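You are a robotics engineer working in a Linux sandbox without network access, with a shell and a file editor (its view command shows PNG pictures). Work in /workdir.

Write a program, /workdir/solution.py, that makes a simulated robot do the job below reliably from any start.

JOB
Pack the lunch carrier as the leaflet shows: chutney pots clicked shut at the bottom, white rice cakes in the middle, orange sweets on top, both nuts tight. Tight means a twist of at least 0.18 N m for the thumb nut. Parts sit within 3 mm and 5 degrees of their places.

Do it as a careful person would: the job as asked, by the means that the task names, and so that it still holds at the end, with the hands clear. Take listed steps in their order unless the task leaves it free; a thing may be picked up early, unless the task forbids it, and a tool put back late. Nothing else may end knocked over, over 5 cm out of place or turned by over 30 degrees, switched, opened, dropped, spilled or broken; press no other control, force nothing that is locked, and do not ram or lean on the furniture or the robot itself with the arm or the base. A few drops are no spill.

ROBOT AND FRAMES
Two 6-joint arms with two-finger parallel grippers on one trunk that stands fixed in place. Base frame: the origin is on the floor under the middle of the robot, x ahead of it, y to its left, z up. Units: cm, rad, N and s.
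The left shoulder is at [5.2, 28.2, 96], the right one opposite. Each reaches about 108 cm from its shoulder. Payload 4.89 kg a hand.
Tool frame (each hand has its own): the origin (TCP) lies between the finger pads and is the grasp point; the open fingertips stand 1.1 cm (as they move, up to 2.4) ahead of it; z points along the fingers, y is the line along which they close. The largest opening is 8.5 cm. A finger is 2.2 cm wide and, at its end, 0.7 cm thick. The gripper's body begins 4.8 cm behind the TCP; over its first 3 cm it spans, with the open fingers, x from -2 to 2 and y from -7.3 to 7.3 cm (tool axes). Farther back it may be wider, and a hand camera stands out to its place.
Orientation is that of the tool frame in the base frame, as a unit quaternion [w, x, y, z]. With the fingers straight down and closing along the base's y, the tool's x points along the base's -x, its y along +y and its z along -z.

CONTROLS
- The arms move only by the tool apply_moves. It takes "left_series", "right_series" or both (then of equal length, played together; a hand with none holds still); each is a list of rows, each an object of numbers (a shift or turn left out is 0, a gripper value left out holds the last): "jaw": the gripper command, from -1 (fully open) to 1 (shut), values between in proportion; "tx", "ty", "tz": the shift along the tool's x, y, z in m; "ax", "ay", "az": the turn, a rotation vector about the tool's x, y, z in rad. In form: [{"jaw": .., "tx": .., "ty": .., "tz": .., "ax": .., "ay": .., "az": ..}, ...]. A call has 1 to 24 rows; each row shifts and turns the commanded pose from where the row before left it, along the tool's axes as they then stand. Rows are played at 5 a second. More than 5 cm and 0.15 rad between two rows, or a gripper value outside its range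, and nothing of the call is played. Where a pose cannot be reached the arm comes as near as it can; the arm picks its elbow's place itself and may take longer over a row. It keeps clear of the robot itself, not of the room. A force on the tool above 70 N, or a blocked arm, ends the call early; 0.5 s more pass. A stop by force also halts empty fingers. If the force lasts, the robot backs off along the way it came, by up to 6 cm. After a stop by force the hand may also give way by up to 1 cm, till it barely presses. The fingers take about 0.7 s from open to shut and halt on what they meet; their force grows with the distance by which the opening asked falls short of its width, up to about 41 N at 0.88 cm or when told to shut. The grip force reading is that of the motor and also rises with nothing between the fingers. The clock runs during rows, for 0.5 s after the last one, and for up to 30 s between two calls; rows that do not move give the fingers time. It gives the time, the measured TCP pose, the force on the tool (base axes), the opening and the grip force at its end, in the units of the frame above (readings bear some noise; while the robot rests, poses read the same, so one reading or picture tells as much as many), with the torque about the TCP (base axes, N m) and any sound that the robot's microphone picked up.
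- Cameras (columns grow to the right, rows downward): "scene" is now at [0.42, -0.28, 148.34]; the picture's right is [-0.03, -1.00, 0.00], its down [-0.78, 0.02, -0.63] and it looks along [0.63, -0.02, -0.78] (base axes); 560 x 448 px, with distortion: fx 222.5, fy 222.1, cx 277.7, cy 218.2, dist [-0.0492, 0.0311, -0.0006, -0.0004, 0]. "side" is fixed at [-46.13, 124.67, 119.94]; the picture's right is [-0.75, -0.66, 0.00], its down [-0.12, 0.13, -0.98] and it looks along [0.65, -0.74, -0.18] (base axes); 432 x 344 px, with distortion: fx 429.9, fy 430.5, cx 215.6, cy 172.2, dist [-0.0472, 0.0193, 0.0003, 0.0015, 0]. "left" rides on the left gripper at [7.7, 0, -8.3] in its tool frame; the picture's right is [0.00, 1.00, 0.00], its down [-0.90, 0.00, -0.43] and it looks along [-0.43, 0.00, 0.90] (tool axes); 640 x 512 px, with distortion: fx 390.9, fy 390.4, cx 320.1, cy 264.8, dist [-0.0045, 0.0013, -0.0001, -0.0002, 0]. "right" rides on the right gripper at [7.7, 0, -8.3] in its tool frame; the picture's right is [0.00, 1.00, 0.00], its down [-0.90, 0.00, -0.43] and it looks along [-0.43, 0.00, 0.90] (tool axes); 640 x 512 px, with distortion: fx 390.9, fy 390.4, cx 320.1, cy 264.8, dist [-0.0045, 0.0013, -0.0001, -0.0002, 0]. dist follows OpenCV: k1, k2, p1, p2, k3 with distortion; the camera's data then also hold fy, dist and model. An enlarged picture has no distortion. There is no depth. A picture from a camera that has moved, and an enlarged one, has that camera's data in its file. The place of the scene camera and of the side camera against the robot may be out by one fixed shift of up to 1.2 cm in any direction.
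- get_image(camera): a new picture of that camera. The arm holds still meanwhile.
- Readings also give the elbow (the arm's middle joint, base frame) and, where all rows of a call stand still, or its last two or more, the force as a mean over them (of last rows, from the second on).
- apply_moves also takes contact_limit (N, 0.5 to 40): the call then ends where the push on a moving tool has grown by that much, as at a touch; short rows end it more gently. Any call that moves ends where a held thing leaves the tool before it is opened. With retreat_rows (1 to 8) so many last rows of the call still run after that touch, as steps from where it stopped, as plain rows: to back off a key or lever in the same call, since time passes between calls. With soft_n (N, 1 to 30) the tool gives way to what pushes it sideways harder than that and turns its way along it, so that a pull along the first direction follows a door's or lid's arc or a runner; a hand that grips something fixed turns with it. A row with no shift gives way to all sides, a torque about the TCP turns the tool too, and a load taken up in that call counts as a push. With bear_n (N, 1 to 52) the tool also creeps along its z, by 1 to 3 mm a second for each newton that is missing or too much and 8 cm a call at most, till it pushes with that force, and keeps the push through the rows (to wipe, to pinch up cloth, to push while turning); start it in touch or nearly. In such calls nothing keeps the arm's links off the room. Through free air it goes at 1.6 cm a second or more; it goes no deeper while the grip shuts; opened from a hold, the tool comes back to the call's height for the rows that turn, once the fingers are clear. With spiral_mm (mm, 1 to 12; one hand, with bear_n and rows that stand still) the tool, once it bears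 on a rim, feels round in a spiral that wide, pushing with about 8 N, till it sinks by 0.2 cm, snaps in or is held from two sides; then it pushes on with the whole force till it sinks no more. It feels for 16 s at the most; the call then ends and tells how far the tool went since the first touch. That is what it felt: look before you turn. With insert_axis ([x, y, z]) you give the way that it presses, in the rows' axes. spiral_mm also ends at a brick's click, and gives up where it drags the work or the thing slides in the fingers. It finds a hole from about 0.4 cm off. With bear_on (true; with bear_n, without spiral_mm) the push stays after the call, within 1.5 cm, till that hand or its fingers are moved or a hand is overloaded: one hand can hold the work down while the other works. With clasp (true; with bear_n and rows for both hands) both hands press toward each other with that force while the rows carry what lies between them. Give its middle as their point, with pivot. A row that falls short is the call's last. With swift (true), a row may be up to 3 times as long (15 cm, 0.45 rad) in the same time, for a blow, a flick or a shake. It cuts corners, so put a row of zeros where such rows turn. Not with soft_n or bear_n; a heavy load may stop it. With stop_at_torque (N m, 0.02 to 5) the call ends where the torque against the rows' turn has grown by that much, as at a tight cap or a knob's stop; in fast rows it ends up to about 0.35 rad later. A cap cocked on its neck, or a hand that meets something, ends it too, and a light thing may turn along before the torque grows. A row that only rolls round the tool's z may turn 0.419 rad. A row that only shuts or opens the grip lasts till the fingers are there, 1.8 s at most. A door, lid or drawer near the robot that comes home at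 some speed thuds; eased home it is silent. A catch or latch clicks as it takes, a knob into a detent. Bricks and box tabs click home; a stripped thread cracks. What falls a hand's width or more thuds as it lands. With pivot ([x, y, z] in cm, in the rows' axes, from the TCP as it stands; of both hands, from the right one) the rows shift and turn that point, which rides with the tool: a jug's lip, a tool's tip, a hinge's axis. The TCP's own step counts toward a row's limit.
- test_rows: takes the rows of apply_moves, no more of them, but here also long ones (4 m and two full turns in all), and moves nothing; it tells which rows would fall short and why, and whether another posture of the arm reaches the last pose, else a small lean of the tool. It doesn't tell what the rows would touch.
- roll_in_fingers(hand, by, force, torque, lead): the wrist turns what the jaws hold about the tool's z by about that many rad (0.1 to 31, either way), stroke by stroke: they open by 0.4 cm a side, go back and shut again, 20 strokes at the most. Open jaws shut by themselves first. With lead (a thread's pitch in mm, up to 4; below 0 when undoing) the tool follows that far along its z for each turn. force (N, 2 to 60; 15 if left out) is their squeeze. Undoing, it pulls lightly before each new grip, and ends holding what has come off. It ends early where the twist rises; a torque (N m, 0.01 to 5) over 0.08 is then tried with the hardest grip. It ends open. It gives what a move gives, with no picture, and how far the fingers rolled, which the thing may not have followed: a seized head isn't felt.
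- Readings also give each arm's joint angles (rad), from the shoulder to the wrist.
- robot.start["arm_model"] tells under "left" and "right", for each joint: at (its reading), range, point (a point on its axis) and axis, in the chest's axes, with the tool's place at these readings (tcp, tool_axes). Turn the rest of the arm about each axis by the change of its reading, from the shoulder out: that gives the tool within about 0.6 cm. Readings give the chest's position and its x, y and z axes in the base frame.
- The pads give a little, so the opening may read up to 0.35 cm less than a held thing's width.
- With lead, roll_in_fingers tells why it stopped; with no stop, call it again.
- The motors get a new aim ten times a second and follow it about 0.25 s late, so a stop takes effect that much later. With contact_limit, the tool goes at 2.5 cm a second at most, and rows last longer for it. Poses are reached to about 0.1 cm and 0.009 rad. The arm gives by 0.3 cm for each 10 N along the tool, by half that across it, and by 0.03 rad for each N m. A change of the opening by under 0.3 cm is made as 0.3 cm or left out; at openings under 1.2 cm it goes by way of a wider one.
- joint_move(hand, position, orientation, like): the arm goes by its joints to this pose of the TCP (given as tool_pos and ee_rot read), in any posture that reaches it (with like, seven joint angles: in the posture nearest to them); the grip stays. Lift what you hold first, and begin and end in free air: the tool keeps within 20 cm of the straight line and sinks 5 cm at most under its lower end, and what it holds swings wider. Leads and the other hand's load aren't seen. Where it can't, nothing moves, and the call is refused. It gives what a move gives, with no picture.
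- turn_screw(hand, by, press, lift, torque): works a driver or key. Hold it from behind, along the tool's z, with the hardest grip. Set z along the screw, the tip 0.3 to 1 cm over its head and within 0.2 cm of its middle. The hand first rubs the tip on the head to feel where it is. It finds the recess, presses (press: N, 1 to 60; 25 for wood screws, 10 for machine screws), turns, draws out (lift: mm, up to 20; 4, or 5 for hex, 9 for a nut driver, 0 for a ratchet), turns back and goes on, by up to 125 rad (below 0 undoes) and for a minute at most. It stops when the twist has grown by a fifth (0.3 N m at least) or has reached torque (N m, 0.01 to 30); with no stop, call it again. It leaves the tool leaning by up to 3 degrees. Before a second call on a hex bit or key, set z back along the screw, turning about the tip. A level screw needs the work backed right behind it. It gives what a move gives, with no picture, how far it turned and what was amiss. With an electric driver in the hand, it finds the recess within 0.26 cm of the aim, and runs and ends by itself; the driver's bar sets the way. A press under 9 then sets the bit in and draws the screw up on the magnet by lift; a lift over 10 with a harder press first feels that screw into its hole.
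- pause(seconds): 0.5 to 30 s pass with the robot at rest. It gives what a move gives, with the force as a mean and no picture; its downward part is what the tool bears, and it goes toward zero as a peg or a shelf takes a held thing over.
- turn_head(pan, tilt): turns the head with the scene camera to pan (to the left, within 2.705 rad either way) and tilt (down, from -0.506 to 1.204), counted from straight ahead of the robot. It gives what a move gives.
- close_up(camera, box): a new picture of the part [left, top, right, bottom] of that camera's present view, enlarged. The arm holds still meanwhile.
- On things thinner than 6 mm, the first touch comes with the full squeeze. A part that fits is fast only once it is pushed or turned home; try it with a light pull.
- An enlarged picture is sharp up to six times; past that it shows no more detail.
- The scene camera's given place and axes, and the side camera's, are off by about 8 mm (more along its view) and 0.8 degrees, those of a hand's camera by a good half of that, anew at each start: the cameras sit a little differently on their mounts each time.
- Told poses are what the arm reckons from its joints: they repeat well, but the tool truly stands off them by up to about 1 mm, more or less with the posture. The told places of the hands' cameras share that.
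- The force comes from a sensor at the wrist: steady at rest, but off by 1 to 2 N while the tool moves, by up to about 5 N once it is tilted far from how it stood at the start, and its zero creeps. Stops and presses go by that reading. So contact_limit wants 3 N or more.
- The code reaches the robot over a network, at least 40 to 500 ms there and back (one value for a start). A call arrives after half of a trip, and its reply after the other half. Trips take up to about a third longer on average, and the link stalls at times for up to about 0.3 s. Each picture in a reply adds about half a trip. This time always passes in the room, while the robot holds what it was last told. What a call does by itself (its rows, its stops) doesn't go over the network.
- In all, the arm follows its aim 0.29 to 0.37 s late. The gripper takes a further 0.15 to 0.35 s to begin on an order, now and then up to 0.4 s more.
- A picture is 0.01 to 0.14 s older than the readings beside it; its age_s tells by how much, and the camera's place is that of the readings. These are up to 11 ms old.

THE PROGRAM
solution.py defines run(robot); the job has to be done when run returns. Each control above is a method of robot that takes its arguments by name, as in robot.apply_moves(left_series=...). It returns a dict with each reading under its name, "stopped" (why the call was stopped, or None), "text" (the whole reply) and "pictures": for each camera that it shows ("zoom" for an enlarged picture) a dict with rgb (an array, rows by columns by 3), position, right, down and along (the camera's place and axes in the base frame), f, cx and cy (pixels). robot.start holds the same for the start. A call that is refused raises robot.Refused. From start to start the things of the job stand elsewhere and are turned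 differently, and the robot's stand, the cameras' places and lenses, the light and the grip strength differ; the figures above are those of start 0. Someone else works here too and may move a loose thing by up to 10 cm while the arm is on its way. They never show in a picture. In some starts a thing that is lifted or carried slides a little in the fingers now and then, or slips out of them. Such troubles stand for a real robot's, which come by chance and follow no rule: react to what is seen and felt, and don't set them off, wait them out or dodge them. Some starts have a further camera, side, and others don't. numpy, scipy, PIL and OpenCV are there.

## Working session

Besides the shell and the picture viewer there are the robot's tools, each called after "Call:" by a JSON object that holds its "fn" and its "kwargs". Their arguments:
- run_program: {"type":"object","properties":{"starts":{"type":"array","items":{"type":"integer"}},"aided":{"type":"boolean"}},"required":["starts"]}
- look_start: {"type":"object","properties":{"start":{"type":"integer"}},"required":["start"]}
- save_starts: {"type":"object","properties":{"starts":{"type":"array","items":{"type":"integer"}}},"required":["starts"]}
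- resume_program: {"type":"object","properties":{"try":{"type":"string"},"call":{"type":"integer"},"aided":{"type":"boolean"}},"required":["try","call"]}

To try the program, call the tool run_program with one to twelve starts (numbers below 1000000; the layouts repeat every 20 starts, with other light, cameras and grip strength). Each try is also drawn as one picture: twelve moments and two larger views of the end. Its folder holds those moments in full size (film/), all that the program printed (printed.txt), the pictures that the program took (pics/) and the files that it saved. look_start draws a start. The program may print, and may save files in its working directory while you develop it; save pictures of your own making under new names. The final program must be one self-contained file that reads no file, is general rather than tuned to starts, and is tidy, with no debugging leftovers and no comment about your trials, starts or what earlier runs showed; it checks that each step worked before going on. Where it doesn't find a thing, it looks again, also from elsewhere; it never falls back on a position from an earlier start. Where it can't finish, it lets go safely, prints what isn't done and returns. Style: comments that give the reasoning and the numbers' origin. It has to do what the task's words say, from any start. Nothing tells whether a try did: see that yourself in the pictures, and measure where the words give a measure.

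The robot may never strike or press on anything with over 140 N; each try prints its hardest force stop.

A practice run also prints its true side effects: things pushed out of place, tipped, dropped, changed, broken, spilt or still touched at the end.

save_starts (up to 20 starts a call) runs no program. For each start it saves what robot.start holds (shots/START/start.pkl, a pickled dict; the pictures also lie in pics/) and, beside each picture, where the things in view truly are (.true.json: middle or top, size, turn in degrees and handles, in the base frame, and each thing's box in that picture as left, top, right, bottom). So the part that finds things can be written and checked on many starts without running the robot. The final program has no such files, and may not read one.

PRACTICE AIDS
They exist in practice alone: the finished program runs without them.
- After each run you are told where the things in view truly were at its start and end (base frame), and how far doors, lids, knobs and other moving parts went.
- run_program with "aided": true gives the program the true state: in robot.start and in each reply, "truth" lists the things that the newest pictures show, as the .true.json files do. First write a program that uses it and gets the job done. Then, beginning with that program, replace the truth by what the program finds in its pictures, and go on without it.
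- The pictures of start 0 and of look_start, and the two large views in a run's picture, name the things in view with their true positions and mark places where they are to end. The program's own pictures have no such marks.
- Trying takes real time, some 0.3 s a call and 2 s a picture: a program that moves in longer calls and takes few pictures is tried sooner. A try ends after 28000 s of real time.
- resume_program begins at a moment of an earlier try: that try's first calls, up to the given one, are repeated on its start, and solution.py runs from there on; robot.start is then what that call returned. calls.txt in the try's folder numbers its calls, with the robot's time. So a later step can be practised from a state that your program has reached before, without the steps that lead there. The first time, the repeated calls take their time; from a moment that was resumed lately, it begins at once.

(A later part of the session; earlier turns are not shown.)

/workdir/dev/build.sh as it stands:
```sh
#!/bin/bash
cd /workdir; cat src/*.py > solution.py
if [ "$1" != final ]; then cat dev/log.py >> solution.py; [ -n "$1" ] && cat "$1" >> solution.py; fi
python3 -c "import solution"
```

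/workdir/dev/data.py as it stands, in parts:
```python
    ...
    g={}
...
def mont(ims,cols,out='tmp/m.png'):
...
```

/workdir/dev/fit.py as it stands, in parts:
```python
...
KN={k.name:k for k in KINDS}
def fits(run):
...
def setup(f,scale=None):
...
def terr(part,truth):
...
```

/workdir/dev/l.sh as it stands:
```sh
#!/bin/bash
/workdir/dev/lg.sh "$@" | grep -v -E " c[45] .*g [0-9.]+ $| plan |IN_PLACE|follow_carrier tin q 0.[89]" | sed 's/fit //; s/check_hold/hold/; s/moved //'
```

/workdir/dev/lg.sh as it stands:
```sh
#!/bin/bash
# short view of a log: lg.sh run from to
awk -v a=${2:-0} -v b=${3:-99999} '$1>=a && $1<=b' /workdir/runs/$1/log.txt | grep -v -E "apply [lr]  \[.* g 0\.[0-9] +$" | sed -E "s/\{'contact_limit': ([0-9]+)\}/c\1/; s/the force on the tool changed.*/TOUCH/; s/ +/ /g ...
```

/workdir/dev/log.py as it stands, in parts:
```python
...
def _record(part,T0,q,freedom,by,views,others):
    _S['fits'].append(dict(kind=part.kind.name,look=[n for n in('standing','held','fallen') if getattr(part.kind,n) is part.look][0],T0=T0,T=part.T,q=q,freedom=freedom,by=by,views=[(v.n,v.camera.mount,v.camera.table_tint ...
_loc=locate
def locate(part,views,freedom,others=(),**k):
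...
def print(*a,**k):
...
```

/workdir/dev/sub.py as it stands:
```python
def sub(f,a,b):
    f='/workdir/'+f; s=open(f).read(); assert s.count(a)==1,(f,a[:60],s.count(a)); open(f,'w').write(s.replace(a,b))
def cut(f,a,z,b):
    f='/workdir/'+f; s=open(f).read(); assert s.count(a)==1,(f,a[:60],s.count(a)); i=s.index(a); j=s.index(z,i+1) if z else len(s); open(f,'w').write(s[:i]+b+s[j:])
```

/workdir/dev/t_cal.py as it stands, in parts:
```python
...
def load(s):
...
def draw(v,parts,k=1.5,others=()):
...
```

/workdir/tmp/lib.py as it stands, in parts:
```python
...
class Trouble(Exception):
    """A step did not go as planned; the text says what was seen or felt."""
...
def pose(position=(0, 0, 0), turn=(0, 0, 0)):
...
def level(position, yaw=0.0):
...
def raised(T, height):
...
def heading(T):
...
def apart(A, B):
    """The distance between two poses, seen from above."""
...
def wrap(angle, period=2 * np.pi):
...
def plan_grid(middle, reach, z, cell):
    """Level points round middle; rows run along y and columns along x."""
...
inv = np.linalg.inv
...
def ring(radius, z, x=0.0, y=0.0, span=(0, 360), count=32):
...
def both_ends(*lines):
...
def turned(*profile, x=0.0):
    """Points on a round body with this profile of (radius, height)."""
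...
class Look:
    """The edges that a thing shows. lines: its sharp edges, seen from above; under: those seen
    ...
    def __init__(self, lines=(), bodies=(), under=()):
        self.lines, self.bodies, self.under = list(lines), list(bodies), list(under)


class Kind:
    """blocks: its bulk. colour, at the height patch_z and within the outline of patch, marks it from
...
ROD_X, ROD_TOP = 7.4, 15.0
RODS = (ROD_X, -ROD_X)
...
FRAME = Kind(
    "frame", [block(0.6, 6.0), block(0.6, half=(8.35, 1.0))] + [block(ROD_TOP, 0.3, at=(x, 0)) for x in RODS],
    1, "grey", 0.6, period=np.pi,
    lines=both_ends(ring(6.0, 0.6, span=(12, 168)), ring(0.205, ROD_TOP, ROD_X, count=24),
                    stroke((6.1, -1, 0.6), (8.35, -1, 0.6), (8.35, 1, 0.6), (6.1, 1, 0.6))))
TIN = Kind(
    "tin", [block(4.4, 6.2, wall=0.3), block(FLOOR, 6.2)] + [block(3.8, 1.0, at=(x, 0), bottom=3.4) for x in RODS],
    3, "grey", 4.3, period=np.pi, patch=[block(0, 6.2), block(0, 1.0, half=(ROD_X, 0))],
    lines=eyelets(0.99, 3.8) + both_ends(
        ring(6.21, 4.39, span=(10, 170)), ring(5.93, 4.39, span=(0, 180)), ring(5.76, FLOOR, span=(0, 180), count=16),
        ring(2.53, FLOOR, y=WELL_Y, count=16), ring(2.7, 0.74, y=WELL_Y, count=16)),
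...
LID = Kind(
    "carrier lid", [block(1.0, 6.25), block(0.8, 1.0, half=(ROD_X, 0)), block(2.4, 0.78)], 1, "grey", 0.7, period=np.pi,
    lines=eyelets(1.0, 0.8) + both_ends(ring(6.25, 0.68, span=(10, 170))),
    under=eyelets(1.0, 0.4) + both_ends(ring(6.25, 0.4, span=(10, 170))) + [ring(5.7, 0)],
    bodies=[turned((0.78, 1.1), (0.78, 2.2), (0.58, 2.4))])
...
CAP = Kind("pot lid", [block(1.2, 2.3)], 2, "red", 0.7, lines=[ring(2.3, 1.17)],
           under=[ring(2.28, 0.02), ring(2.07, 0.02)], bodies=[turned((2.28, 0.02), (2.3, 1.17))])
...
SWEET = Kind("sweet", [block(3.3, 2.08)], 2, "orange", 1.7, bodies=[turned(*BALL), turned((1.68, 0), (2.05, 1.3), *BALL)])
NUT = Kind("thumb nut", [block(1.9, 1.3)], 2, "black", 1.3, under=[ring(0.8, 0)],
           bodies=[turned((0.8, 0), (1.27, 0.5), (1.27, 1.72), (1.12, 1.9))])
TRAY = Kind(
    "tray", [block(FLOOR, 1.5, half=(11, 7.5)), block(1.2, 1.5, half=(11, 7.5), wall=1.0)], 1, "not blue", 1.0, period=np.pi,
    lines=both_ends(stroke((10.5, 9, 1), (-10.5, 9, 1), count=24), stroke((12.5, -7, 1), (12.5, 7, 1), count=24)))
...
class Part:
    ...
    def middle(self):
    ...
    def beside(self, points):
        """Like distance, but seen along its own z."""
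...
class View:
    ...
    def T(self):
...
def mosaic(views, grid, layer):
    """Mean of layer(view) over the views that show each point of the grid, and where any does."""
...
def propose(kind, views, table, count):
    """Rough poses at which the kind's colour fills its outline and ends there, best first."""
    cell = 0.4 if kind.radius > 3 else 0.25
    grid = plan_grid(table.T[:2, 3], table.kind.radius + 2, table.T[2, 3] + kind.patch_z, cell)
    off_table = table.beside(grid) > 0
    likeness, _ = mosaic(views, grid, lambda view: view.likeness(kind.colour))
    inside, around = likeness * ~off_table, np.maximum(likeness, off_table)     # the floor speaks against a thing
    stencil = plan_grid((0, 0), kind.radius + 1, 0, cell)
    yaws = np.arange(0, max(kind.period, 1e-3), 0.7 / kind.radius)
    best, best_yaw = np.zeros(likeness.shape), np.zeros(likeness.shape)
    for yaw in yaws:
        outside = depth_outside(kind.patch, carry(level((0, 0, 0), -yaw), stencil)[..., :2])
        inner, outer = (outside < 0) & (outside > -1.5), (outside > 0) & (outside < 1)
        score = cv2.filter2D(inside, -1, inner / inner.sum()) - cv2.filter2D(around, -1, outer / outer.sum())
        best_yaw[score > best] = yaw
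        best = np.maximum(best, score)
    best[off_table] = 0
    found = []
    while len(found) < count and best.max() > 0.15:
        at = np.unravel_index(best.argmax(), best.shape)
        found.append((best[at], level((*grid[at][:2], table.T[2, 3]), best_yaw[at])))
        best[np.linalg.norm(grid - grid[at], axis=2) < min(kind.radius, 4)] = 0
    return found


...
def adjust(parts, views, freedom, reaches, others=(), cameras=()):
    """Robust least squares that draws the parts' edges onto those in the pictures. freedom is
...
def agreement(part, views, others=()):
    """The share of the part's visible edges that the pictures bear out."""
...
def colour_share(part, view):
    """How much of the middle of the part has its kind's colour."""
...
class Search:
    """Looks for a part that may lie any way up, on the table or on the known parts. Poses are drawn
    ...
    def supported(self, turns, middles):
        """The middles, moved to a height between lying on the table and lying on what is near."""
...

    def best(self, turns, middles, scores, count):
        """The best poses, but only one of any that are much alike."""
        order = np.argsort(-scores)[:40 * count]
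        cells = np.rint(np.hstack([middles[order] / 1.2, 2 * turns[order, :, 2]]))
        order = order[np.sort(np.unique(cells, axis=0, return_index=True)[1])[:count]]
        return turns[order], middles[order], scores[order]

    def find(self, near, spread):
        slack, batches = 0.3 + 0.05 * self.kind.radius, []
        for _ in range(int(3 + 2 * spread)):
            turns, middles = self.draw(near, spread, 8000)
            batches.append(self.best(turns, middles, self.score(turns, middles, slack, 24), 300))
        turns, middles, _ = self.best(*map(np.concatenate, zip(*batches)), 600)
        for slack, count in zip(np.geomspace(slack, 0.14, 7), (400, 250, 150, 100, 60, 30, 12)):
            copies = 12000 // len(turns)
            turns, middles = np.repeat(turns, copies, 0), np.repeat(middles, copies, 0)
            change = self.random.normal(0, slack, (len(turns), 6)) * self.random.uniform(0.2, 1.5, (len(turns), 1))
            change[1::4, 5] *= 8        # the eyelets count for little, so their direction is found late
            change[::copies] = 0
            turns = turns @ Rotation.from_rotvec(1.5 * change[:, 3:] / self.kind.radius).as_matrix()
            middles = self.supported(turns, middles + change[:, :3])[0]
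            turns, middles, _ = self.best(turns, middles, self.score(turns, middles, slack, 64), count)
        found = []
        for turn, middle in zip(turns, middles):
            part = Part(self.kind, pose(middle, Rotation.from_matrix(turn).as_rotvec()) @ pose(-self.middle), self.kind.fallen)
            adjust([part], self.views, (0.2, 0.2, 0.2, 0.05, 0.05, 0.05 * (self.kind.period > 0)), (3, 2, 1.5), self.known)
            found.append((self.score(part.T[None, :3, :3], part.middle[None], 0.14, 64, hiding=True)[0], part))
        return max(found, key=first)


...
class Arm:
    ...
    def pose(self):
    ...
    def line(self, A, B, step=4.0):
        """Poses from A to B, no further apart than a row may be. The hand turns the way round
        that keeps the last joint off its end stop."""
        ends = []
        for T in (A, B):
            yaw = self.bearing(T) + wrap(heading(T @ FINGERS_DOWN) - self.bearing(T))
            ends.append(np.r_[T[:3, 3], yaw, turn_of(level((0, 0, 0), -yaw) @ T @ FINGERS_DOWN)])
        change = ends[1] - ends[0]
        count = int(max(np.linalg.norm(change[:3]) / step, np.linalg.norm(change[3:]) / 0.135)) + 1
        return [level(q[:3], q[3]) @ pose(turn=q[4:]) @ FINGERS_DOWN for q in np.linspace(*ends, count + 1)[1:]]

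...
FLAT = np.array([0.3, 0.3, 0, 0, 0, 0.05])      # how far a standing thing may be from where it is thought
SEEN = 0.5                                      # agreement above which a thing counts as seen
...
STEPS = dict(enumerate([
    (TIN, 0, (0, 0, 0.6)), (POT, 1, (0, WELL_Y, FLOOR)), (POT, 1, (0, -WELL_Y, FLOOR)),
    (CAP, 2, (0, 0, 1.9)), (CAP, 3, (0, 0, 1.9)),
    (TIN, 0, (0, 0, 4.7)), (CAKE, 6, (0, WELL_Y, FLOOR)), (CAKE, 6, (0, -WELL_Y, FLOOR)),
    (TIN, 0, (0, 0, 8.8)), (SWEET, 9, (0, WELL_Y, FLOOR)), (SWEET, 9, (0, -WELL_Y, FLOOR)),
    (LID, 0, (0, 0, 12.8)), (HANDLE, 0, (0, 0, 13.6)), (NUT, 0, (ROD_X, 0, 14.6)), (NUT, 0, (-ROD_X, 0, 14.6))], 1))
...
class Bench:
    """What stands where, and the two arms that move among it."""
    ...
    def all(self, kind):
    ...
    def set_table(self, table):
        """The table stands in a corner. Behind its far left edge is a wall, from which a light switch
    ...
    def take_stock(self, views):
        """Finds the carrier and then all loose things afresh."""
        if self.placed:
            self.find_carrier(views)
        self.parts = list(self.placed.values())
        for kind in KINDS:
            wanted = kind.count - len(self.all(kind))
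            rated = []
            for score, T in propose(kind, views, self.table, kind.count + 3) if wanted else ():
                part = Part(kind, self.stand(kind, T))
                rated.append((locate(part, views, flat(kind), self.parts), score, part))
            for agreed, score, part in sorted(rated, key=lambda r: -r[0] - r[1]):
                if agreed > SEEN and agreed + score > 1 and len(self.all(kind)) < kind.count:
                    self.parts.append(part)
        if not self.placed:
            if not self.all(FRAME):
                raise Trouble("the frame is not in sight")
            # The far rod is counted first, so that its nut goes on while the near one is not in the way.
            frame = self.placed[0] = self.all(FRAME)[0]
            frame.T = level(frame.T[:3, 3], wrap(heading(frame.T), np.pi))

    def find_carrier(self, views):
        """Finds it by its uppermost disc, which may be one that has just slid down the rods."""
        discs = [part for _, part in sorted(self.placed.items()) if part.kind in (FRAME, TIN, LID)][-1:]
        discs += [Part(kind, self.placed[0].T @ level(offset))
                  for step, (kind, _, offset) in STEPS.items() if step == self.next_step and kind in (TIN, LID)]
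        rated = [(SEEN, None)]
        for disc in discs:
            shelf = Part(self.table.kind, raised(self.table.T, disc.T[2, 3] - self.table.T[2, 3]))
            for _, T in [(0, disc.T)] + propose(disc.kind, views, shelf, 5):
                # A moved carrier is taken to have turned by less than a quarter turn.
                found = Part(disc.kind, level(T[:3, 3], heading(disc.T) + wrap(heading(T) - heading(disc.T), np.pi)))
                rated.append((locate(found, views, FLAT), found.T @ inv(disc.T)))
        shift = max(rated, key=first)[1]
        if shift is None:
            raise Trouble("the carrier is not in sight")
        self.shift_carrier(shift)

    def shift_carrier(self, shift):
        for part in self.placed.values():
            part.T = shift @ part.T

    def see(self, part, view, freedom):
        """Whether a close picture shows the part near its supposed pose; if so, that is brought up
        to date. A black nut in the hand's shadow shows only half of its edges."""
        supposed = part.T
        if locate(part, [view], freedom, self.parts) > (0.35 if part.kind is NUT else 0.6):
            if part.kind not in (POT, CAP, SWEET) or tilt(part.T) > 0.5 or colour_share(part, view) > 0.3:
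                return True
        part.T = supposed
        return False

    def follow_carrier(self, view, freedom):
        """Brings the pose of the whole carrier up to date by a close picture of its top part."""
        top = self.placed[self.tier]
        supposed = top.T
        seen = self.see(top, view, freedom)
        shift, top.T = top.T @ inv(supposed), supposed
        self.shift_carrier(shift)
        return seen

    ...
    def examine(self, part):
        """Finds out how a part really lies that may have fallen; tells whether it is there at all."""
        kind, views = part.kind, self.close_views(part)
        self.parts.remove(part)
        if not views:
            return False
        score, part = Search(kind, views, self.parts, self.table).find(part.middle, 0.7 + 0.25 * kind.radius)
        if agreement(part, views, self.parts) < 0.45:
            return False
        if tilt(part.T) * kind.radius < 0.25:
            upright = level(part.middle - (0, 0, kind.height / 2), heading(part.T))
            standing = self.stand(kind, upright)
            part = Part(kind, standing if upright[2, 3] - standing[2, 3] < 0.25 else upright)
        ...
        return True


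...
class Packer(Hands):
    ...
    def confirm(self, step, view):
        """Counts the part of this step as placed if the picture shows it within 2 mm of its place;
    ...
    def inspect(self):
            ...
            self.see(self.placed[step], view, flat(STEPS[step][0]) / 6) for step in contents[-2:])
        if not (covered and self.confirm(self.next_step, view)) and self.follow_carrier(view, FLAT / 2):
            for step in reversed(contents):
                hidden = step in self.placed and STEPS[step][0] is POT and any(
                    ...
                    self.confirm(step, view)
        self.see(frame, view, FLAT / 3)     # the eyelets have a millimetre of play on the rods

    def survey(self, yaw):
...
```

View /workdir/tmp/m.png

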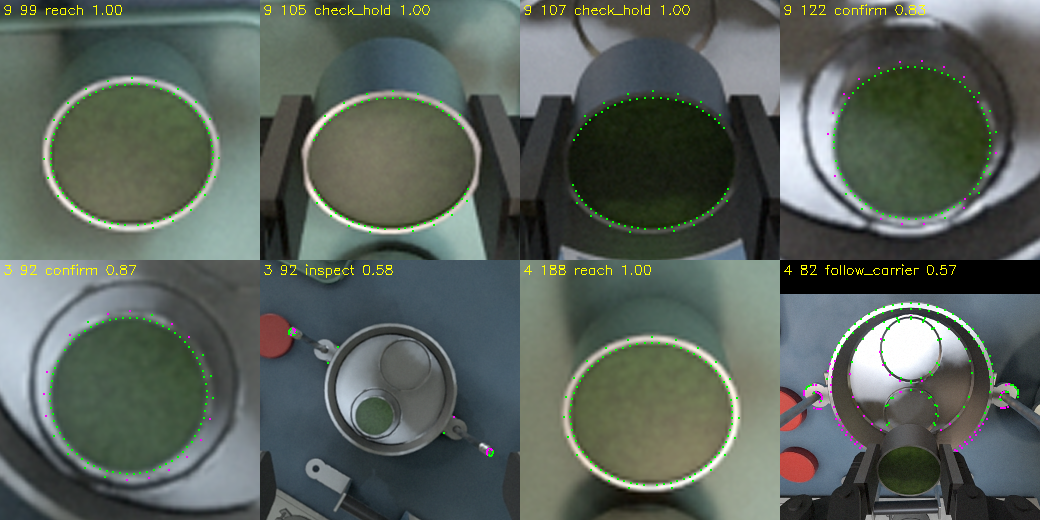

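```bash
cd /workdir; cat > dev/stats.py <<'EOF'
# agreement statistics from logs: stats.py runs/030*
import sys,re,collections,numpy as np
np.set_printoptions(precision=2,suppress=True,linewidth=200)
R=collections.defaultdict(list)
for d in sys.argv[1:]:
    for l in open(d+'/log.txt'):
        m=re.match(r'\s*(\d+)\s+\S+\s+fit (\S+) (.*?) q (\S+)(?: c (\S+))? moved .*? err \[(.*?)\] tilt (\S+)',l)
        if m and m[2]!='check_hold':
            e=np.array(m[6].split(),float); pos=np.linalg.norm(e[:2])<.4 and abs(e[2])<.35 and float(m[7])<8
            R[m[3],m[2],'pos' if pos else 'NEG'].append((float(m[4]),float(m[5] or -1),d[5:]+':'+m[1]))
for k,v in sorted(R.items()):
    q=np.array([x[0] for x in v]); c=np.array([x[1] for x in v]); v.sort(reverse=k[2]=='NEG')
    print('%-12s %-8s %s n%3d q %s'%(k[0],k[1][:8],k[2],len(v),np.percentile(q,(0,10,50,90,100))),'c %s'%np.percentile(c,(0,10,100)) if c[0]>=0 else '',*[x[2] for x in v[:2]])
EOF
python3 dev/stats.py runs/030*; grep -h " search " runs/030*/log.txt | awk '{print $NF}' | sort -n | awk '{a[NR]=$1} END{print a[1],a[int(NR/2)],a[NR],NR}'
```

```text
chutney pot  confirm  NEG n 62 q [0.27 0.31 0.35 0.39 0.5 ] c [0. 0. 0.] 030_start6:94 030_start2:93
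chutney pot  confirm  pos n176 q [0.31 0.78 0.84 0.9  0.99] c [0. 0. 1.] 030_start10:598 030_start5:478
chutney pot  put      pos n  3 q [0.94 0.94 0.96 0.99 1.  ] c [0.22 0.24 0.59] 030_start6:134 030_start10:226
chutney pot  reach    NEG n 14 q [0.04 0.09 0.48 0.88 0.97] c [0. 0. 1.] 030_start1:112 030_start2:232
chutney pot  reach    pos n101 q [0.54 0.87 0.93 1.   1.  ] c [0.17 0.31 1.  ] 030_start11:243 030_start2:334
frame        follow_c pos n 12 q [0.77 0.78 0.96 0.97 0.98]  030_start10:50 030_start11:53
frame        inspect  NEG n 26 q [0.   0.   0.06 0.13 0.15]  030_start5:186 030_start5:146
frame        inspect  pos n157 q [0.48 0.67 0.79 0.98 1.  ]  030_start2:211 030_start10:332
handle       reach    pos n  1 q [0.91 0.91 0.91 0.91 0.91]  030_start10:254
pot lid      confirm  NEG n  5 q [0.75 0.79 0.87 0.98 1.  ] c [0. 0. 0.] 030_start10:142 030_start10:284
pot lid      confirm  pos n 10 q [0.93 0.93 0.98 1.   1.  ] c [0.98 0.99 1.  ] 030_start10:152 030_start10:212
pot lid      inspect  NEG n  2 q [0.55 0.55 0.56 0.58 0.58] c [0. 0. 0.] 030_start10:284 030_start10:284
pot lid      inspect  pos n  1 q [1. 1. 1. 1. 1.] c [1. 1. 1.] 030_start10:251
pot lid      reach    NEG n  4 q [0.07 0.09 0.23 0.49 0.55] c [0.   0.   0.98] 030_start6:599 030_start10:646
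pot lid      reach    pos n 10 q [0.58 0.64 0.8  0.98 1.  ] c [1. 1. 1.] 030_start10:353 030_start6:572
tin          confirm  pos n 12 q [0.91 0.91 0.95 0.98 1.  ]  030_start5:68 030_start7:65
tin          follow_c NEG n 29 q [0.34 0.58 0.72 0.74 0.78]  030_start10:430 030_start10:558
tin          follow_c pos n223 q [0.54 0.9  0.94 0.99 1.  ]  030_start4:127 030_start4:82
tin          reach    pos n 12 q [0.85 0.87 0.9  0.92 0.95]  030_start4:43 030_start10:42
7s 29s 114s 213
```

```bash
cd /workdir; cat > dev/ss.py <<'EOF'
# searches in logs
import sys,re,numpy as np
ok=0
for d in sys.argv[1:]:
    for l in open(d+'/log.txt'):
        m=re.match(r'\s*(\d+)\s+\S+\s+search (.*?)\[(.*?)\](?:t(\d+))? near .*? views (\d+) score (\S+) q (\S+) (?:err \[(.*?)\] tilt (\S+))?',l)
        if m:
            e=np.linalg.norm(np.array((m[8] or '99').split(),float)); t=int(m[4] or 0); tt=float(m[9] or 0)
            if e<.3 and abs(t-tt)<6 and tt<5: ok+=1
            else: print(d[9:],m[1],m[2][-4:],'v',m[5],'s',m[6],'q',m[7],'err %.1f'%e,'t',t,'true',tt)
print('good upright',ok)
EOF
python3 dev/ss.py runs/030* | column -c 200
```

```text
bash: column: command not found
```

```bash
cd /workdir; python3 dev/ss.py runs/030* | awk '{printf "%s; ", $0}' | sed 's/ err / e/g; s/ true /\//g; s/\.0;/;/g; s/ v / v/g; s/ s / s/g; s/ q / q/g; s/ t / t/g' | cut -c1-5000; echo; grep -h "follow_carrier tin" runs/030*/log.txt | grep -v "err \[.* 0.6[0-9]*\]" | awk '{print $7}' | sort -n | head -12 | tr '\n' ' '
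```

```text
start0 148  pot v4 s0.63 q0.28 e0.9 t9/0; start0 148  pot v8 s0.79 q0.75 e0.6 t19/0; start0 193  pot v8 s0.55 q0.78 e0.3 t7/0; start0 498  pot v4 s1.11 q0.46 e0.4 t14/0; start1 109  pot v4 s1.83 q0.92 e0.1 t13/13; start1 217  pot v4 s0.71 q0.33 e0.4 t51/0; start1 217  pot v8 s0.98 q0.87 e0.4 t2/0; start1 226  pot v4 s1.06 q0.38 e0.5 t17/0; start10 292  pot v8 s0.12 q0.54 e14.4 t55/0; start10 301  pot v4 s0.15 q0.32 e14.0 t118/0; start10 301  lid v8 s0.67 q0.68 e1.1 t31/0; start10 310  lid v4 s0.60 q0.39 e1.2 t61/0; start10 332  pot v8 s0.15 q0.63 e18.1 t41/0; start10 341  pot v4 s0.29 q0.48 e18.0 t52/0; start10 341  lid v8 s0.62 q0.80 e0.1 t30/0; start10 350  lid v4 s0.74 q0.46 e0.3 t36/0; start10 391  pot v8 s0.10 q0.49 e17.2 t103/0; start10 400  pot v4 s0.29 q0.55 e18.0 t57/0; start10 400  lid v8 s0.38 q0.74 e0.1 t33/0; start10 409  lid v4 s0.79 q0.36 e0.5 t167/0; start10 430  pot v8 s0.12 q0.59 e15.4 t56/0; start10 439  pot v4 s0.11 q0.39 e15.4 t114/0; start10 439  lid v8 s0.68 q0.75 e0.9 t24/0; start10 448  lid v4 s0.45 q0.28 e1.5 t125/0; start10 470  pot v8 s0.14 q0.65 e19.8 t51/0; start10 479  pot v4 s0.20 q0.42 e19.7 t109/0; start10 479  lid v8 s0.56 q0.80 e0.2 t24/0; start10 488  lid v4 s0.76 q0.37 e0.7 t28/0; start10 509  pot v8 s0.13 q0.66 e18.2 t42/0; start10 518  pot v4 s0.28 q0.59 e18.3 t53/0; start10 518  lid v8 s0.50 q0.81 e0.1 t31/0; start10 527  lid v4 s0.86 q0.51 e0.5 t24/0; start10 558  pot v8 s0.15 q0.69 e16.2 t121/0; start10 567  pot v4 s0.47 q0.57 e17.5 t41/0; start10 567  lid v8 s0.57 q0.59 e0.9 t27/0; start10 576  lid v4 s0.53 q0.34 e1.6 t38/0; start10 598  pot v8 s0.14 q0.63 e19.4 t51/0; start10 607  pot v4 s0.16 q0.38 e18.9 t108/0; start10 616  lid v4 s1.17 q0.69 e0.1 t179/0; start10 642  lid v4 s0.90 q0.52 e0.8 t160/180; start10 670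  lid v4 s0.68 q0.36 e0.6 t25/0; start11 230  pot v4 s0.68 q0.24 e0.4 t77/0; start11 230  pot v8 s0.93 q0.80 e0.5 t11/0; start11 239  pot v4 s1.15 q0.50 e0.6 t15/0; start2 150  pot v4 s1.14 q0.24 e0.6 t15/0; start2 150  pot v8 s0.89 q0.84 e0.3 t5/0; start2 159  pot v4 s1.40 q0.52 e0.7 t20/0; start2 159 weet v8 s0.39 q0.79 e28.4 t11/0; start2 168 weet v4 s0.58 q0.28 e31.1 t53/0; start2 220  pot v4 s1.49 q0.94 e0.1 t11/11; start2 313  pot v4 s1.27 q0.42 e0.5 t15/0; start2 322  pot v4 s1.40 q0.52 e0.6 t17/0; start2 505 weet v8 s0.12 q0.86 e31.2 t140/0; start2 514 weet v4 s0.10 q0.39 e26.1 t139/0; start3 126  pot v8 s0.96 q0.81 e0.5 t14/0; start3 135  pot v4 s1.29 q0.52 e0.4 t14/0; start3 252  pot v4 s0.87 q0.34 e0.6 t16/0; start3 252  pot v8 s1.15 q0.85 e0.4 t12/0; start3 261  pot v4 s1.28 q0.54 e0.6 t16/0; start5 155  pot v4 s0.40 q0.36 e7.5 t65/0; start5 155  pot v8 s0.77 q0.71 e0.5 t14/0; start5 164  pot v4 s0.41 q0.17 e14.6 t103/0; start5 195  lid v4 s1.22 q0.62 e0.0 t175/0; start5 203  lid v4 s0.82 q0.42 e8.4 t147/0; start5 211  pot v4 s0.99 q0.36 e0.4 t16/0; start5 220  pot v4 s0.72 q0.32 e0.4 t78/0; start5 220  pot v8 s0.86 q0.69 e0.5 t15/0; start5 229  lid v8 s0.55 q0.67 e6.0 t147/0; start5 354  pot v4 s0.79 q0.27 e1.5 t30/13; start5 354  pot v8 s0.88 q0.69 e0.5 t10/0; start5 363  pot v4 s0.86 q0.35 e0.6 t17/0; start5 443  pot v8 s0.37 q0.76 e0.3 t6/0; start6 192  lid v4 s1.49 q0.76 e0.1 t179/0; start6 192  pot v8 s0.72 q0.78 e0.6 t14/0; start6 201  pot v4 s1.35 q0.47 e0.5 t19/0; start6 201  lid v8 s0.36 q0.54 e1.5 t39/0; start6 210  lid v4 s0.69 q0.36 e4.6 t160/0; start6 248  lid v8 s0.34 q0.73 e0.4 t19/0; start6 257  lid v4 s0.95 q0.52 e0.2 t11/0; start6 300  pot v8 s0.79 q0.78 e0.6 t12/0; start6 308  pot v4 s1.13 q0.34 e0.6 t20/0; start6 308  lid v8 s0.53 q0.53 e1.6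 t23/0; start6 317  lid v4 s0.94 q0.38 e6.4 t157/0; start6 347  pot v4 s0.71 q0.22 e1.1 t22/13; start6 347  pot v8 s0.69 q0.74 e0.7 t15/0; start6 356  pot v4 s1.28 q0.49 e0.6 t15/0; start6 356  lid v8 s0.57 q0.50 e1.6 t145/0; start6 365  lid v4 s0.84 q0.24 e1.9 t133/0; start6 417  lid v8 s0.62 q0.89 e0.0 t6/0; start6 426  lid v4 s1.20 q0.65 e0.1 t174/0; start6 457  pot v8 s0.13 q0.39 e14.0 t108/0; start6 466  pot v4 s0.19 q0.42 e10.8 t60/0; start6 466  lid v8 s0.06 q0.49 e13.5 t92/0; start6 475  lid v4 s0.17 q0.39 e13.5 t96/0; start6 502  pot v8 s0.24 q0.57 e0.1 t123/0; start6 510  pot v4 s0.94 q0.37 e0.6 t37/0; start6 510  lid v8 s0.31 q0.45 e1.6 t28/0; start6 519  lid v4 s1.25 q0.63 e0.1 t177/0; start6 568  lid v4 s1.14 q0.61 e0.1 t173/0; start6 596  lid v4 s1.07 q0.58 e1.0 t154/180; start6 623  lid v4 s0.87 q0.30 e0.9 t155/0; start7 99  pot v8 s0.57 q0.88 e0.1 t93/90; start7 108  pot v4 s1.23 q0.81 e0.1 t90/90; start7 218  pot v4 s0.62 q0.30 e0.4 t48/0; start7 218  pot v8 s0.80 q0.79 e0.7 t20/0; start7 227  pot v4 s0.91 q0.35 e0.7 t16/0; start7 586  pot v8 s0.48 q0.81 e0.3 t6/0; good upright 106; 

0.34 0.54 0.57 0.63 0.64 0.70 0.70 0.70 0.71 0.72 0.72 0.72 
```

```bash
cd /workdir; dev/l.sh 030_start1 77 125 | cut -c1-150;  dev/l.sh 030_start11 80 150 | cut -c1-150; S=330 python3 dev/cr.py 030_start4:82:tin 030_start9:82:tin 030_start11:114:pot 030_start1:112:pot
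```

```text
77 r [72.16 -17.86 88.87] F [0.1 0.3 0.5] w 3.71 g 0.0 the held thing left the tool; the commanded pose i
77 !! TROUBLE in put the chutney pot has slipped out
77 !! PRINT the chutney pot has slipped out; looking again
77 EMPTY_HAND
79 SURVEY
98 TAKE_STOCK
98 found 18 frame[71.9 -3.4 74] leaflet[86.5 3.8 74] tray[79 -31 74] tin[44.8 0.6 74] tin[58.7 11 74] carrier lid[95.3 -20.2 74] handle[79.2 3.7 74] p
100 inspect frame q 0.69 [-0.01 -0.01 0] [0 0 -0.2] err [-0.02 0.02 0.03] yaw 0.1
100 placed 0 1
100 EXAMINE chutney pot
109 search chutney pot[72.3 -22.3 74.8]t13 near [72.77 -22.85 75.78] views 4 score 1.83 q 0.92 err [-0.03 0.03 0.04] tilt 13 33s
109 examined True chutney pot[72.3 -22.3 74.8]t13
109 RESCUE chutney pot
112 reach chutney pot q 0.97 c 1.00 [0 -0.01 0] err [-0.05 0.03 0.04] tilt 13
117 r [72.23 -22.89 78.48] F [0.3 0.6 1.1] w 3.99 g 18.0 
124 r c3 [54.32 -14.99 77.67] F [0.6 0.2 1.2] w 3.99 g 18.2 TOUCH
80 r [77.07 -17.12 87.89] F [0.1 -0.3 -0.1] w 3.72 g 0.0 the held thing left the tool; the commanded pose i
80 !! TROUBLE in put the chutney pot has slipped out
80 !! PRINT the chutney pot has slipped out; looking again
80 EMPTY_HAND
82 SURVEY
101 TAKE_STOCK
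101 found 18 frame[47.5 2.5 74] leaflet[84.4 13.7 74] tray[84.9 -26.2 74] tin[61.7 14.6 74] tin[47.5 2.5 74] carrier lid[106.2 -10.9 74] handle[79.3 1
103 follow_carrier tin q 0.72 [0.14 0.04 0] [0 0 0.5] err [0.05 0.02 0.59] yaw 0.4
103 inspect frame q 0.08 [0.31 0.22 0] [0 0 -2.6] err [-28.48 1.66 -0.01] yaw -20.1
103 placed 0 1
103 EXAMINE chutney pot
111 search chutney pot[76.5 -23.9 74.4]t0 near [76.53 -23.88 75.74] views 4 score 1.81 q 0.91 err [-0.01 0.16 0.08] 30s
111 examined True chutney pot[76.5 -23.9 74.4]
111 PUT 2
114 reach chutney pot q 0.07 c 0.00 [-0.47 -0.16 0] err [-3.99 -3.28 0.04]
114 !! TROUBLE in put the chutney pot is not where it was
114 !! PRINT the chutney pot is not where it was; looking again
114 EMPTY_HAND
116 SURVEY
135 TAKE_STOCK
135 found 18 frame[76.3 0.7 74] leaflet[84.4 13.7 74] tray[84.9 -26.2 74] tin[61.7 14.6 74] tin[47.5 2.5 74] carrier lid[106.2 -10.9 74] handle[79.2 1
137 inspect frame q 0.74 [0 -0.01 0] [0 0 0.1] err [-0.06 0.23 -0.01] yaw 0.4
137 placed 0 1
137 EXAMINE chutney pot
146 search chutney pot[80 -20.6 74.4]t1 near [79.94 -20.68 75.74] views 4 score 1.75 q 0.88 err [0.01 0.15 0.05] 24s
146 examined True chutney pot[80 -20.7 74.4]
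146 PUT 2
149 reach chutney pot q 0.91 c 1.00 [0.01 -0.08 0] err [0.07 0.11 0.04]
```

View /workdir/tmp/m.png

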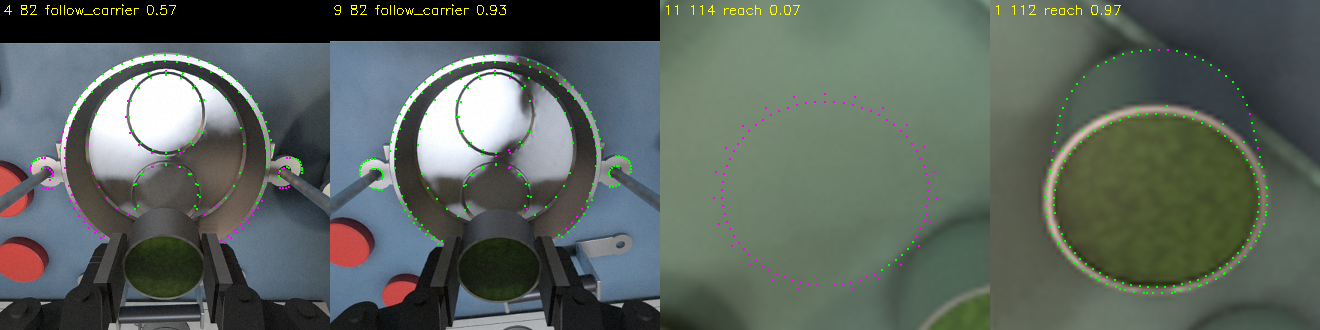

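```bash
cd /workdir; for s in 0 1 2 3 4 5 6 7 8 9 10 11; do grep " mount " runs/030_start$s/log.txt | awk '{printf "%.2f ", $NF}'; echo -n "| "; done; echo; sed -i 's/on=k in GRIPS and.*/on=k in GRIPS and any(t.beside(T[:3,3])<0 for t in parts if t.kind is TRAY)/' dev/t_stock.py; OMP_NUM_THREADS=1 N=2 python3 dev/t_stock.py 030_start2 030_start5; cat dev/t_cal.py | head -30
```

```text
74.06 74.01 | 74.03 74.03 | 74.06 74.01 | 74.07 74.02 | 73.92 74.03 | 73.98 73.98 | 73.91 74.04 | 73.95 73.97 | 74.04 73.99 | 73.96 74.07 | 74.01 74.08 | 73.95 74.03 | 
2 39 leaf 96/39 |58/32; tray 94/73 |49/36; tin 84/67 |19/55; fram 86/80 |36/66; lid 94/82 |36/81; hand 89/66 |25/43; lid 89/73 |32/17; swee 42/17X; cake 81/74 |33/40; pot 94/49; nut 91/70 |48/48
2 139 leaf 98/40 |63/34; tray 93/80 |48/38; tin 88/79 |55/65; lid 97/85 |64/28; hand 90/65 |24/43; lid 90/82; swee ; cake 79/84 |37/38; pot 67/56X |63/49; nut 86/70 |51/48
5 39 leaf 96/38 |22/39; tray 91/71 |45/37; tin 88/58 |17/44; fram 85/83 |36/67; lid 94/82 |34/80; hand 85/66 |25/41; lid 91/74 |52/16; swee 80/78 |63/17; cake 88/79 |36/40; pot 91/61; nut 85/69 |35/47
5 144 leaf 97/38 |31/39; tray 96/78 |47/41; tin 86/62 |55/69; lid 97/84 |46/30; hand 85/60 |12/45; lid 87/78; swee 81/83 |00/19; cake 85/85 |32/41; pot 65/59 |62/44; nut 78/72 |40/49
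import sys,time; sys.path.insert(0,'dev')
from data import *
globals().update(lib())
np.set_printoptions(precision=2,suppress=True,linewidth=200)
NAME={'frame':'carrier frame','tin':'lunch tin','handle':'carrier handle','sweet':'sweet ball'}
def load(s):
    truth,sc,L=survey(s); cams={'left':Camera(),'right':Camera()}; V=[]
    for l,p in L:
        h=hand_spheres(8.5); h[:,:3]=carry(l[2],h[:,:3]); v=View(p,cams[l[1]],h); v.tag=l[0]; v.side=l[1]; v.file=p['file']; V.append(v)
    return truth,View(sc,Camera()),cams,V
def err(part,truth):
    T=[t for t in truth if t['name']==NAME.get(part.kind.name,part.kind.name)]
    if not T: return np.r_[part.T[:3,3],np.degrees(heading(part.T))]
    t=min(T,key=lambda t:np.linalg.norm(t['centre'][:2]-part.T[:2,3]))
    return np.r_[part.T[:3,3]-[*t['centre'][:2],t['foot_top_z'][0]],np.degrees(wrap(heading(part.T)-np.radians(t['yaw']),part.kind.period)) if part.kind.period else 0]
def draw(v,parts,k=1.5,others=()):
    im=cv2.resize(v.rgb,None,fx=k,fy=k,interpolation=cv2.INTER_CUBIC); m=cv2.resize(v.free,None,fx=k,fy=k); im[m==0,0]=im[m==0,0]//2+50
    for p in parts:
        _,px,n=outline(p,v,others)
        if len(px):
            for q,ok in zip(px,nearest_edges(v,px,n,1.5)[1]): cv2.circle(im,np.int32((q+.5)*k).tolist(),0 if k<2 else 1,(0,255,0) if ok else (255,0,255),-1)
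    return im
def crop(v,p,half=3.2,size=240,others=(),dots=True):
    c=carry(p.T,(0,0,p.kind.height/2)); q=v.project(c); k=size/2/(half*v.focal[0]/carry(inv(v.T),c)[2])
    M=np.array([[k,0,size/2-k*q[0]],[0,k,size/2-k*q[1]]]); im=cv2.warpAffine(v.rgb,M,(size,size),flags=cv2.INTER_CUBIC)
    _,px,n=outline(p,v,others)
    if len(px) and dots:
        for a in px[::2]: cv2.circle(im,np.rint(M@[*a,1]).astype(int).tolist(),0,(255,0,255),-1)
    return im
if __name__=='__main__':
```

```bash
cd /workdir; cat > /tmp/t.py <<'EOF'
import sys; sys.path.insert(0,'dev')
from fit import *
run='030_start2'; d=list(pickle.load(open(f'runs/{run}/ck.pkl','rb')).values())[0]; table=Part(Kind('table',d['table'][1]),d['table'][0])
f=[f for f in fits(run) if f['kind']=='leaflet'][0]; p,V,O=setup(f)
g=plan_grid(table.T[:2,3],table.kind.radius+4,74,.17); im=np.dstack([mosaic(V,g,lambda v:v.rgb[...,k].astype(np.float32))[0] for k in range(3)])
im[np.abs(table.beside(g))<.1]=(255,0,0); mont([im[::-1]],1)
for s in range(12):
    d=list(pickle.load(open(f'runs/030_start{s}/ck.pkl','rb')).values())[0]; print(np.array(d['table'][1][0][2:4]),end=' ')
EOF
python3 /tmp/t.py
```

```text
[30.76 36.24] [30.76 36.24] [30.76 36.06] [30.76 36.24] [30.76 36.42] [30.76 36.24] [30.76 36.24] [30.76 36.24] [30.76 36.24] [30.76 36.24] [30.76 36.06] [30.76 36.24] 
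```

View /workdir/tmp/m.png

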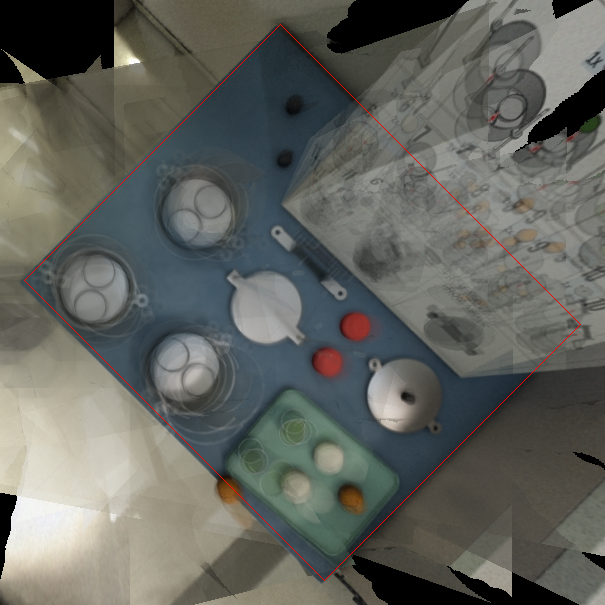

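```bash
cd /workdir; cat > /tmp/e.py <<'EOF'
import sys; sys.path.insert(0,'/workdir/dev')
from sub import *
B,V,S,A,P,J,K=['src/'+n+'.py' for n in 'b_parts c_vision c_vsearch d_arm e_plan f_job g_pack'.split()]
sub(B,"self.lines, self.bodies, self.under = list(lines), list(bodies), list(under)","self.lines, self.bodies, self.under = list(lines), list(bodies), list(under if under or bodies else lines)")
sub(B,"TIN = Kind(\n","BARE_RODS = Look(both_ends(ring(0.205, ROD_TOP, ROD_X, count=8)), [turned((0.3, 5), (0.3, ROD_TOP), x=x) for x in RODS])\nTIN = Kind(\n")
sub(V,"    off_table = table.beside(grid) > 0\n","    off_table = table.beside(grid) > (0 if kind.radius > 3 else 3.5)    # a small thing may stand on the very edge\n")
sub(V,"    best[off_table] = 0\n","    best[table.beside(grid) > 1.5] = 0\n")
cut(S,"    def draw(","    def best(",'''    def draw(self, near, spread, count, tipped):
        """Random poses. If not tipped they are upright or upside down; else a quarter lie on the side."""
        tilts = np.where(self.random.random(count) < 0.25, 0.5, self.random.random(count))
        sides = self.random.uniform(0, 2 * np.pi, count) * (self.random.random(count) < 0.5)
        turns = Rotation.from_euler("ZXZ", np.column_stack(
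            [self.random.uniform(0, 2 * np.pi, count), np.pi * (tilts if tipped else np.rint(tilts)), sides])).as_matrix()
        middles = near + self.random.normal(0, spread, (count, 3)) * self.random.choice((0.5, 1, 2), (count, 1))
        middles, ground, top = self.supported(turns, middles)
        middles[:, 2] = ground + top * np.maximum(self.random.uniform(-0.3, 1, count), 0) ** 1.5
        on_table = self.table.beside(middles) < 1.5
        return turns[on_table], middles[on_table]

''')
cut(S,"    def find(",None,'''    def candidates(self, near, spread, tipped):
        slack, batches, size = 0.3 + 0.05 * self.kind.radius, [], 4 if tipped else 1
        for _ in range(int(3 + 2 * spread)):
            turns, middles = self.draw(near, spread, 1800 * size, tipped)
            batches.append(self.best(turns, middles, self.score(turns, middles, slack, 24), 75 * size))
        turns, middles, _ = self.best(*map(np.concatenate, zip(*batches)), 150 * size)
        for slack, count in zip(np.geomspace(slack, 0.14, 7), (100, 60, 40, 25, 15, 8, 4)):
            copies = 2500 * size // len(turns)
            turns, middles = np.repeat(turns, copies, 0), np.repeat(middles, copies, 0)
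            change = self.random.normal(0, slack, (len(turns), 6)) * self.random.uniform(0.2, 1.5, (len(turns), 1))
            change[1::4, 5] *= 8        # the eyelets count for little, so their direction is found late
            change[:, 3:5] *= tipped
            change[::copies] = 0
            turns = turns @ Rotation.from_rotvec(1.5 * change[:, 3:] / self.kind.radius).as_matrix()
            middles = self.supported(turns, middles + change[:, :3])[0]
            turns, middles, _ = self.best(turns, middles, self.score(turns, middles, slack, 64), count * size)
        return [pose(middle, Rotation.from_matrix(turn).as_rotvec()) @ pose(-self.middle) for turn, middle in zip(turns, middles)]

    def find(self, near, spread):
        """The likeliest pose near a point, as (rating, part). Mirror images offer edges that are roughly
        right, so the rating also asks that the pictures bear the edges out to the pixel."""
        found = []
        for T in self.candidates(near, spread, False) + self.candidates(near, spread, True):
            part = Part(self.kind, T, self.kind.fallen)
            adjust([part], self.views, (0.2, 0.2, 0.2, 0.05, 0.05, 0.05 * (self.kind.period > 0)), (3, 2, 1.5), self.known)
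            score = self.score(part.T[None, :3, :3], part.middle[None], 0.14, 64, hiding=True)[0]
            found.append((score * agreement(part, self.views, self.known) ** 2, part))
        return max(found, key=first)
''')
sub(A,'''        count = int(max(np.linalg.norm(change[:3]) / step, np.linalg.norm(change[3:]) / 0.135)) + 1
''','''        # The arm stops 0.3 s late and gives 33 N per cm; at 1.2 cm a row downwards, meeting
        # something unforeseen adds at most 60 N to the 70 N at which it stops.
        count = int(max(np.linalg.norm(change[:3]) / step, -change[2] / 1.2, np.linalg.norm(change[3:]) / 0.135)) + 1
''')
sub(J,'''                if agreed > SEEN and agreed + score > 1 and len(self.all(kind)) < kind.count:
''','''                taken = any(apart(part.T, other.T) < min(kind.radius, other.kind.radius) / 2
                            for other in self.parts if other.kind is not TRAY)
                if agreed > SEEN and agreed + score > 1 and not taken and len(self.all(kind)) < kind.count:
''')
sub(J,"# The far rod is counted first, so that its nut goes on while the near one is not in the way.","# The far rod is counted first: fewer grasps reach it, so it gets the choice of both nuts.")
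cut(J,"    def find_carrier(","    def shift_carrier(",'''    def find_carrier(self, views):
        """Finds it by its uppermost disc, which may be one that has just slid down the rods; the rods
        tell that disc from a loose one."""
        frame = self.placed[0]
        discs = [part for _, part in sorted(self.placed.items()) if part.kind in (FRAME, TIN, LID)][-1:]
        discs += [Part(kind, frame.T @ level(offset))
                  for step, (kind, _, offset) in STEPS.items() if step == self.next_step and kind in (TIN, LID)]
        rated = [(SEEN, None)]
        for disc in discs:
            shelf = Part(self.table.kind, raised(self.table.T, disc.T[2, 3] - self.table.T[2, 3]))
            for _, T in [(0, disc.T)] + propose(disc.kind, views, shelf, 5):
                # A moved carrier is taken to have turned by less than a quarter turn.
                found = Part(disc.kind, level(T[:3, 3], heading(disc.T) + wrap(heading(T) - heading(disc.T), np.pi)))
                agreed = locate(found, views, FLAT)
                rods = Part(FRAME, found.T @ inv(disc.T) @ frame.T, BARE_RODS)
                rated.append((min(agreed, locate(rods, views, FLAT / 4, [found])), found.T @ inv(disc.T)))
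        shift = max(rated, key=first)[1]
        if shift is not None:
            self.shift_carrier(shift)
        elif locate(Part(FRAME, frame.T, BARE_RODS), views, FLAT / 4, self.placed.values()) < SEEN:
            raise Trouble("the carrier is not in sight")

''')
cut(J,"    def see(","    def follow_carrier(",'''    def see(self, part, view, freedom):
        """Whether a close picture shows the part near its supposed pose; if so, that is brought up
        to date. A wide part's size in the picture shows the millimetre by which the camera's height
        is out, so its height is left free for the fit. A nut in the hand's shadow shows only half of
        its edges. An open pot has the outline of its lid and a well that of a sweet, but not the colour."""
        supposed, kind = part.T, part.kind
        agreed = locate(part, [view], np.add(freedom, (0, 0, 0.1 * (kind in (TIN, LID)), 0, 0, 0)), self.parts)
        if not freedom[2]:
            part.T = raised(part.T, supposed[2, 3] - part.T[2, 3])
        if agreed > (0.35 if kind is NUT else 0.6) and (kind not in (CAP, SWEET) or colour_share(part, view) > 0.2):
            return True
        part.T = supposed
        return False

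''')
sub(J,"        score, part = Search(kind, views, self.parts, self.table).find(part.middle, 0.7 + 0.25 * kind.radius)","        _, part = Search(kind, views, self.parts, self.table).find(part.middle, 0.7 + 0.25 * kind.radius)")
sub(K,'''        if not (covered and self.confirm(self.next_step, view)) and self.follow_carrier(view, FLAT / 2):
''','''        seen = covered and self.confirm(self.next_step, view)
        if not seen and (seen := self.follow_carrier(view, FLAT / 2)):
''')
sub(K,'''        self.see(frame, view, FLAT / 3)     # the eyelets have a millimetre of play on the rods
''','''        # The eyelets have a millimetre of play on the rods, so these are measured by themselves.
        if not self.see(frame, view, FLAT / 3) and not seen:
            raise Trouble("the carrier is not where it was")
''')
sub('dev/log.py',"look=[n for n in('standing','held','fallen') if getattr(part.kind,n) is part.look][0]","look=([n for n in('standing','held','fallen') if getattr(part.kind,n) is part.look]+['standing'])[0]")
EOF
python3 /tmp/e.py; dev/build.sh
cat > dev/t_car.py <<'EOF'
import sys; sys.path.insert(0,'dev')
from fit import *
import t_cal
for a in sys.argv[1:]:
  run,n=a.split(':'); ck=pickle.load(open(f'runs/{run}/ck.pkl','rb')); n=[k for k in ck if ck[k]['at']=='survey'][int(n)]; d=ck[n]
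  f=[f for f in fits(run) if f['n']>n and len(f['views'])>4][0]; _,V,_=setup(f)
  s=Bench.__new__(Bench); s.set_table(Part(Kind('table',d['table'][1]),d['table'][0])); s.parts=[Part(KN[k],T) for k,T in d['parts']]; s.placed={k:s.parts[i] for k,i in d['placed'].items()}
  g=Bench.find_carrier.__globals__; out=[]
  def loc(p,*a): q=locate(p,*a); out.append('%s%02.0f'%('/' if p.look is BARE_RODS else ' ',100*q)); return q
  g['locate']=loc; s.find_carrier(V); print(a,sorted(s.placed)[-1],''.join(out),terr(s.placed[0],[t for v in V for t in v.truth]))
EOF
export OMP_NUM_THREADS=1; python3 dev/t_car.py 030_start{3,11,5,6,4}:0 030_start10:{0,1} 2>&1 | tail -20
```

```text
030_start3:0 2  87/66 87/08 72/04 87/66 18/04 16/14 [-0.01  0.08  0.04 -0.19  0.  ]
030_start11:0 1  85/65 86/10 69/04 86/65 15/02 14/13 [-0.08  0.2  -0.01  0.27  0.  ]
030_start5:0 2  75/72 75/71 84/09 62/02 16/03 15/09 [-0.11 -0.02 -0.02  0.34  0.  ]
030_start6:0 4  81/64 83/10 64/03 81/64 21/02 15/08 [-0.01 -0.01 -0.02  0.13  0.  ]
030_start4:0 1  84/66 78/05 62/07 84/65 17/05 17/06 [-0.08 -0.04 -0.03 -0.1   0.  ]
030_start10:0 4  82/62 74/13 64/06 82/62 09/04 10/10 [0.02 0.03 0.05 0.51 0.  ]
030_start10:1 5  80/62 76/04 83/12 80/63 12/04 10/15 16/61 25/07 27/05 19/17 08/03 10/12 [0.03 0.04 0.05 0.39 0.  ]
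```

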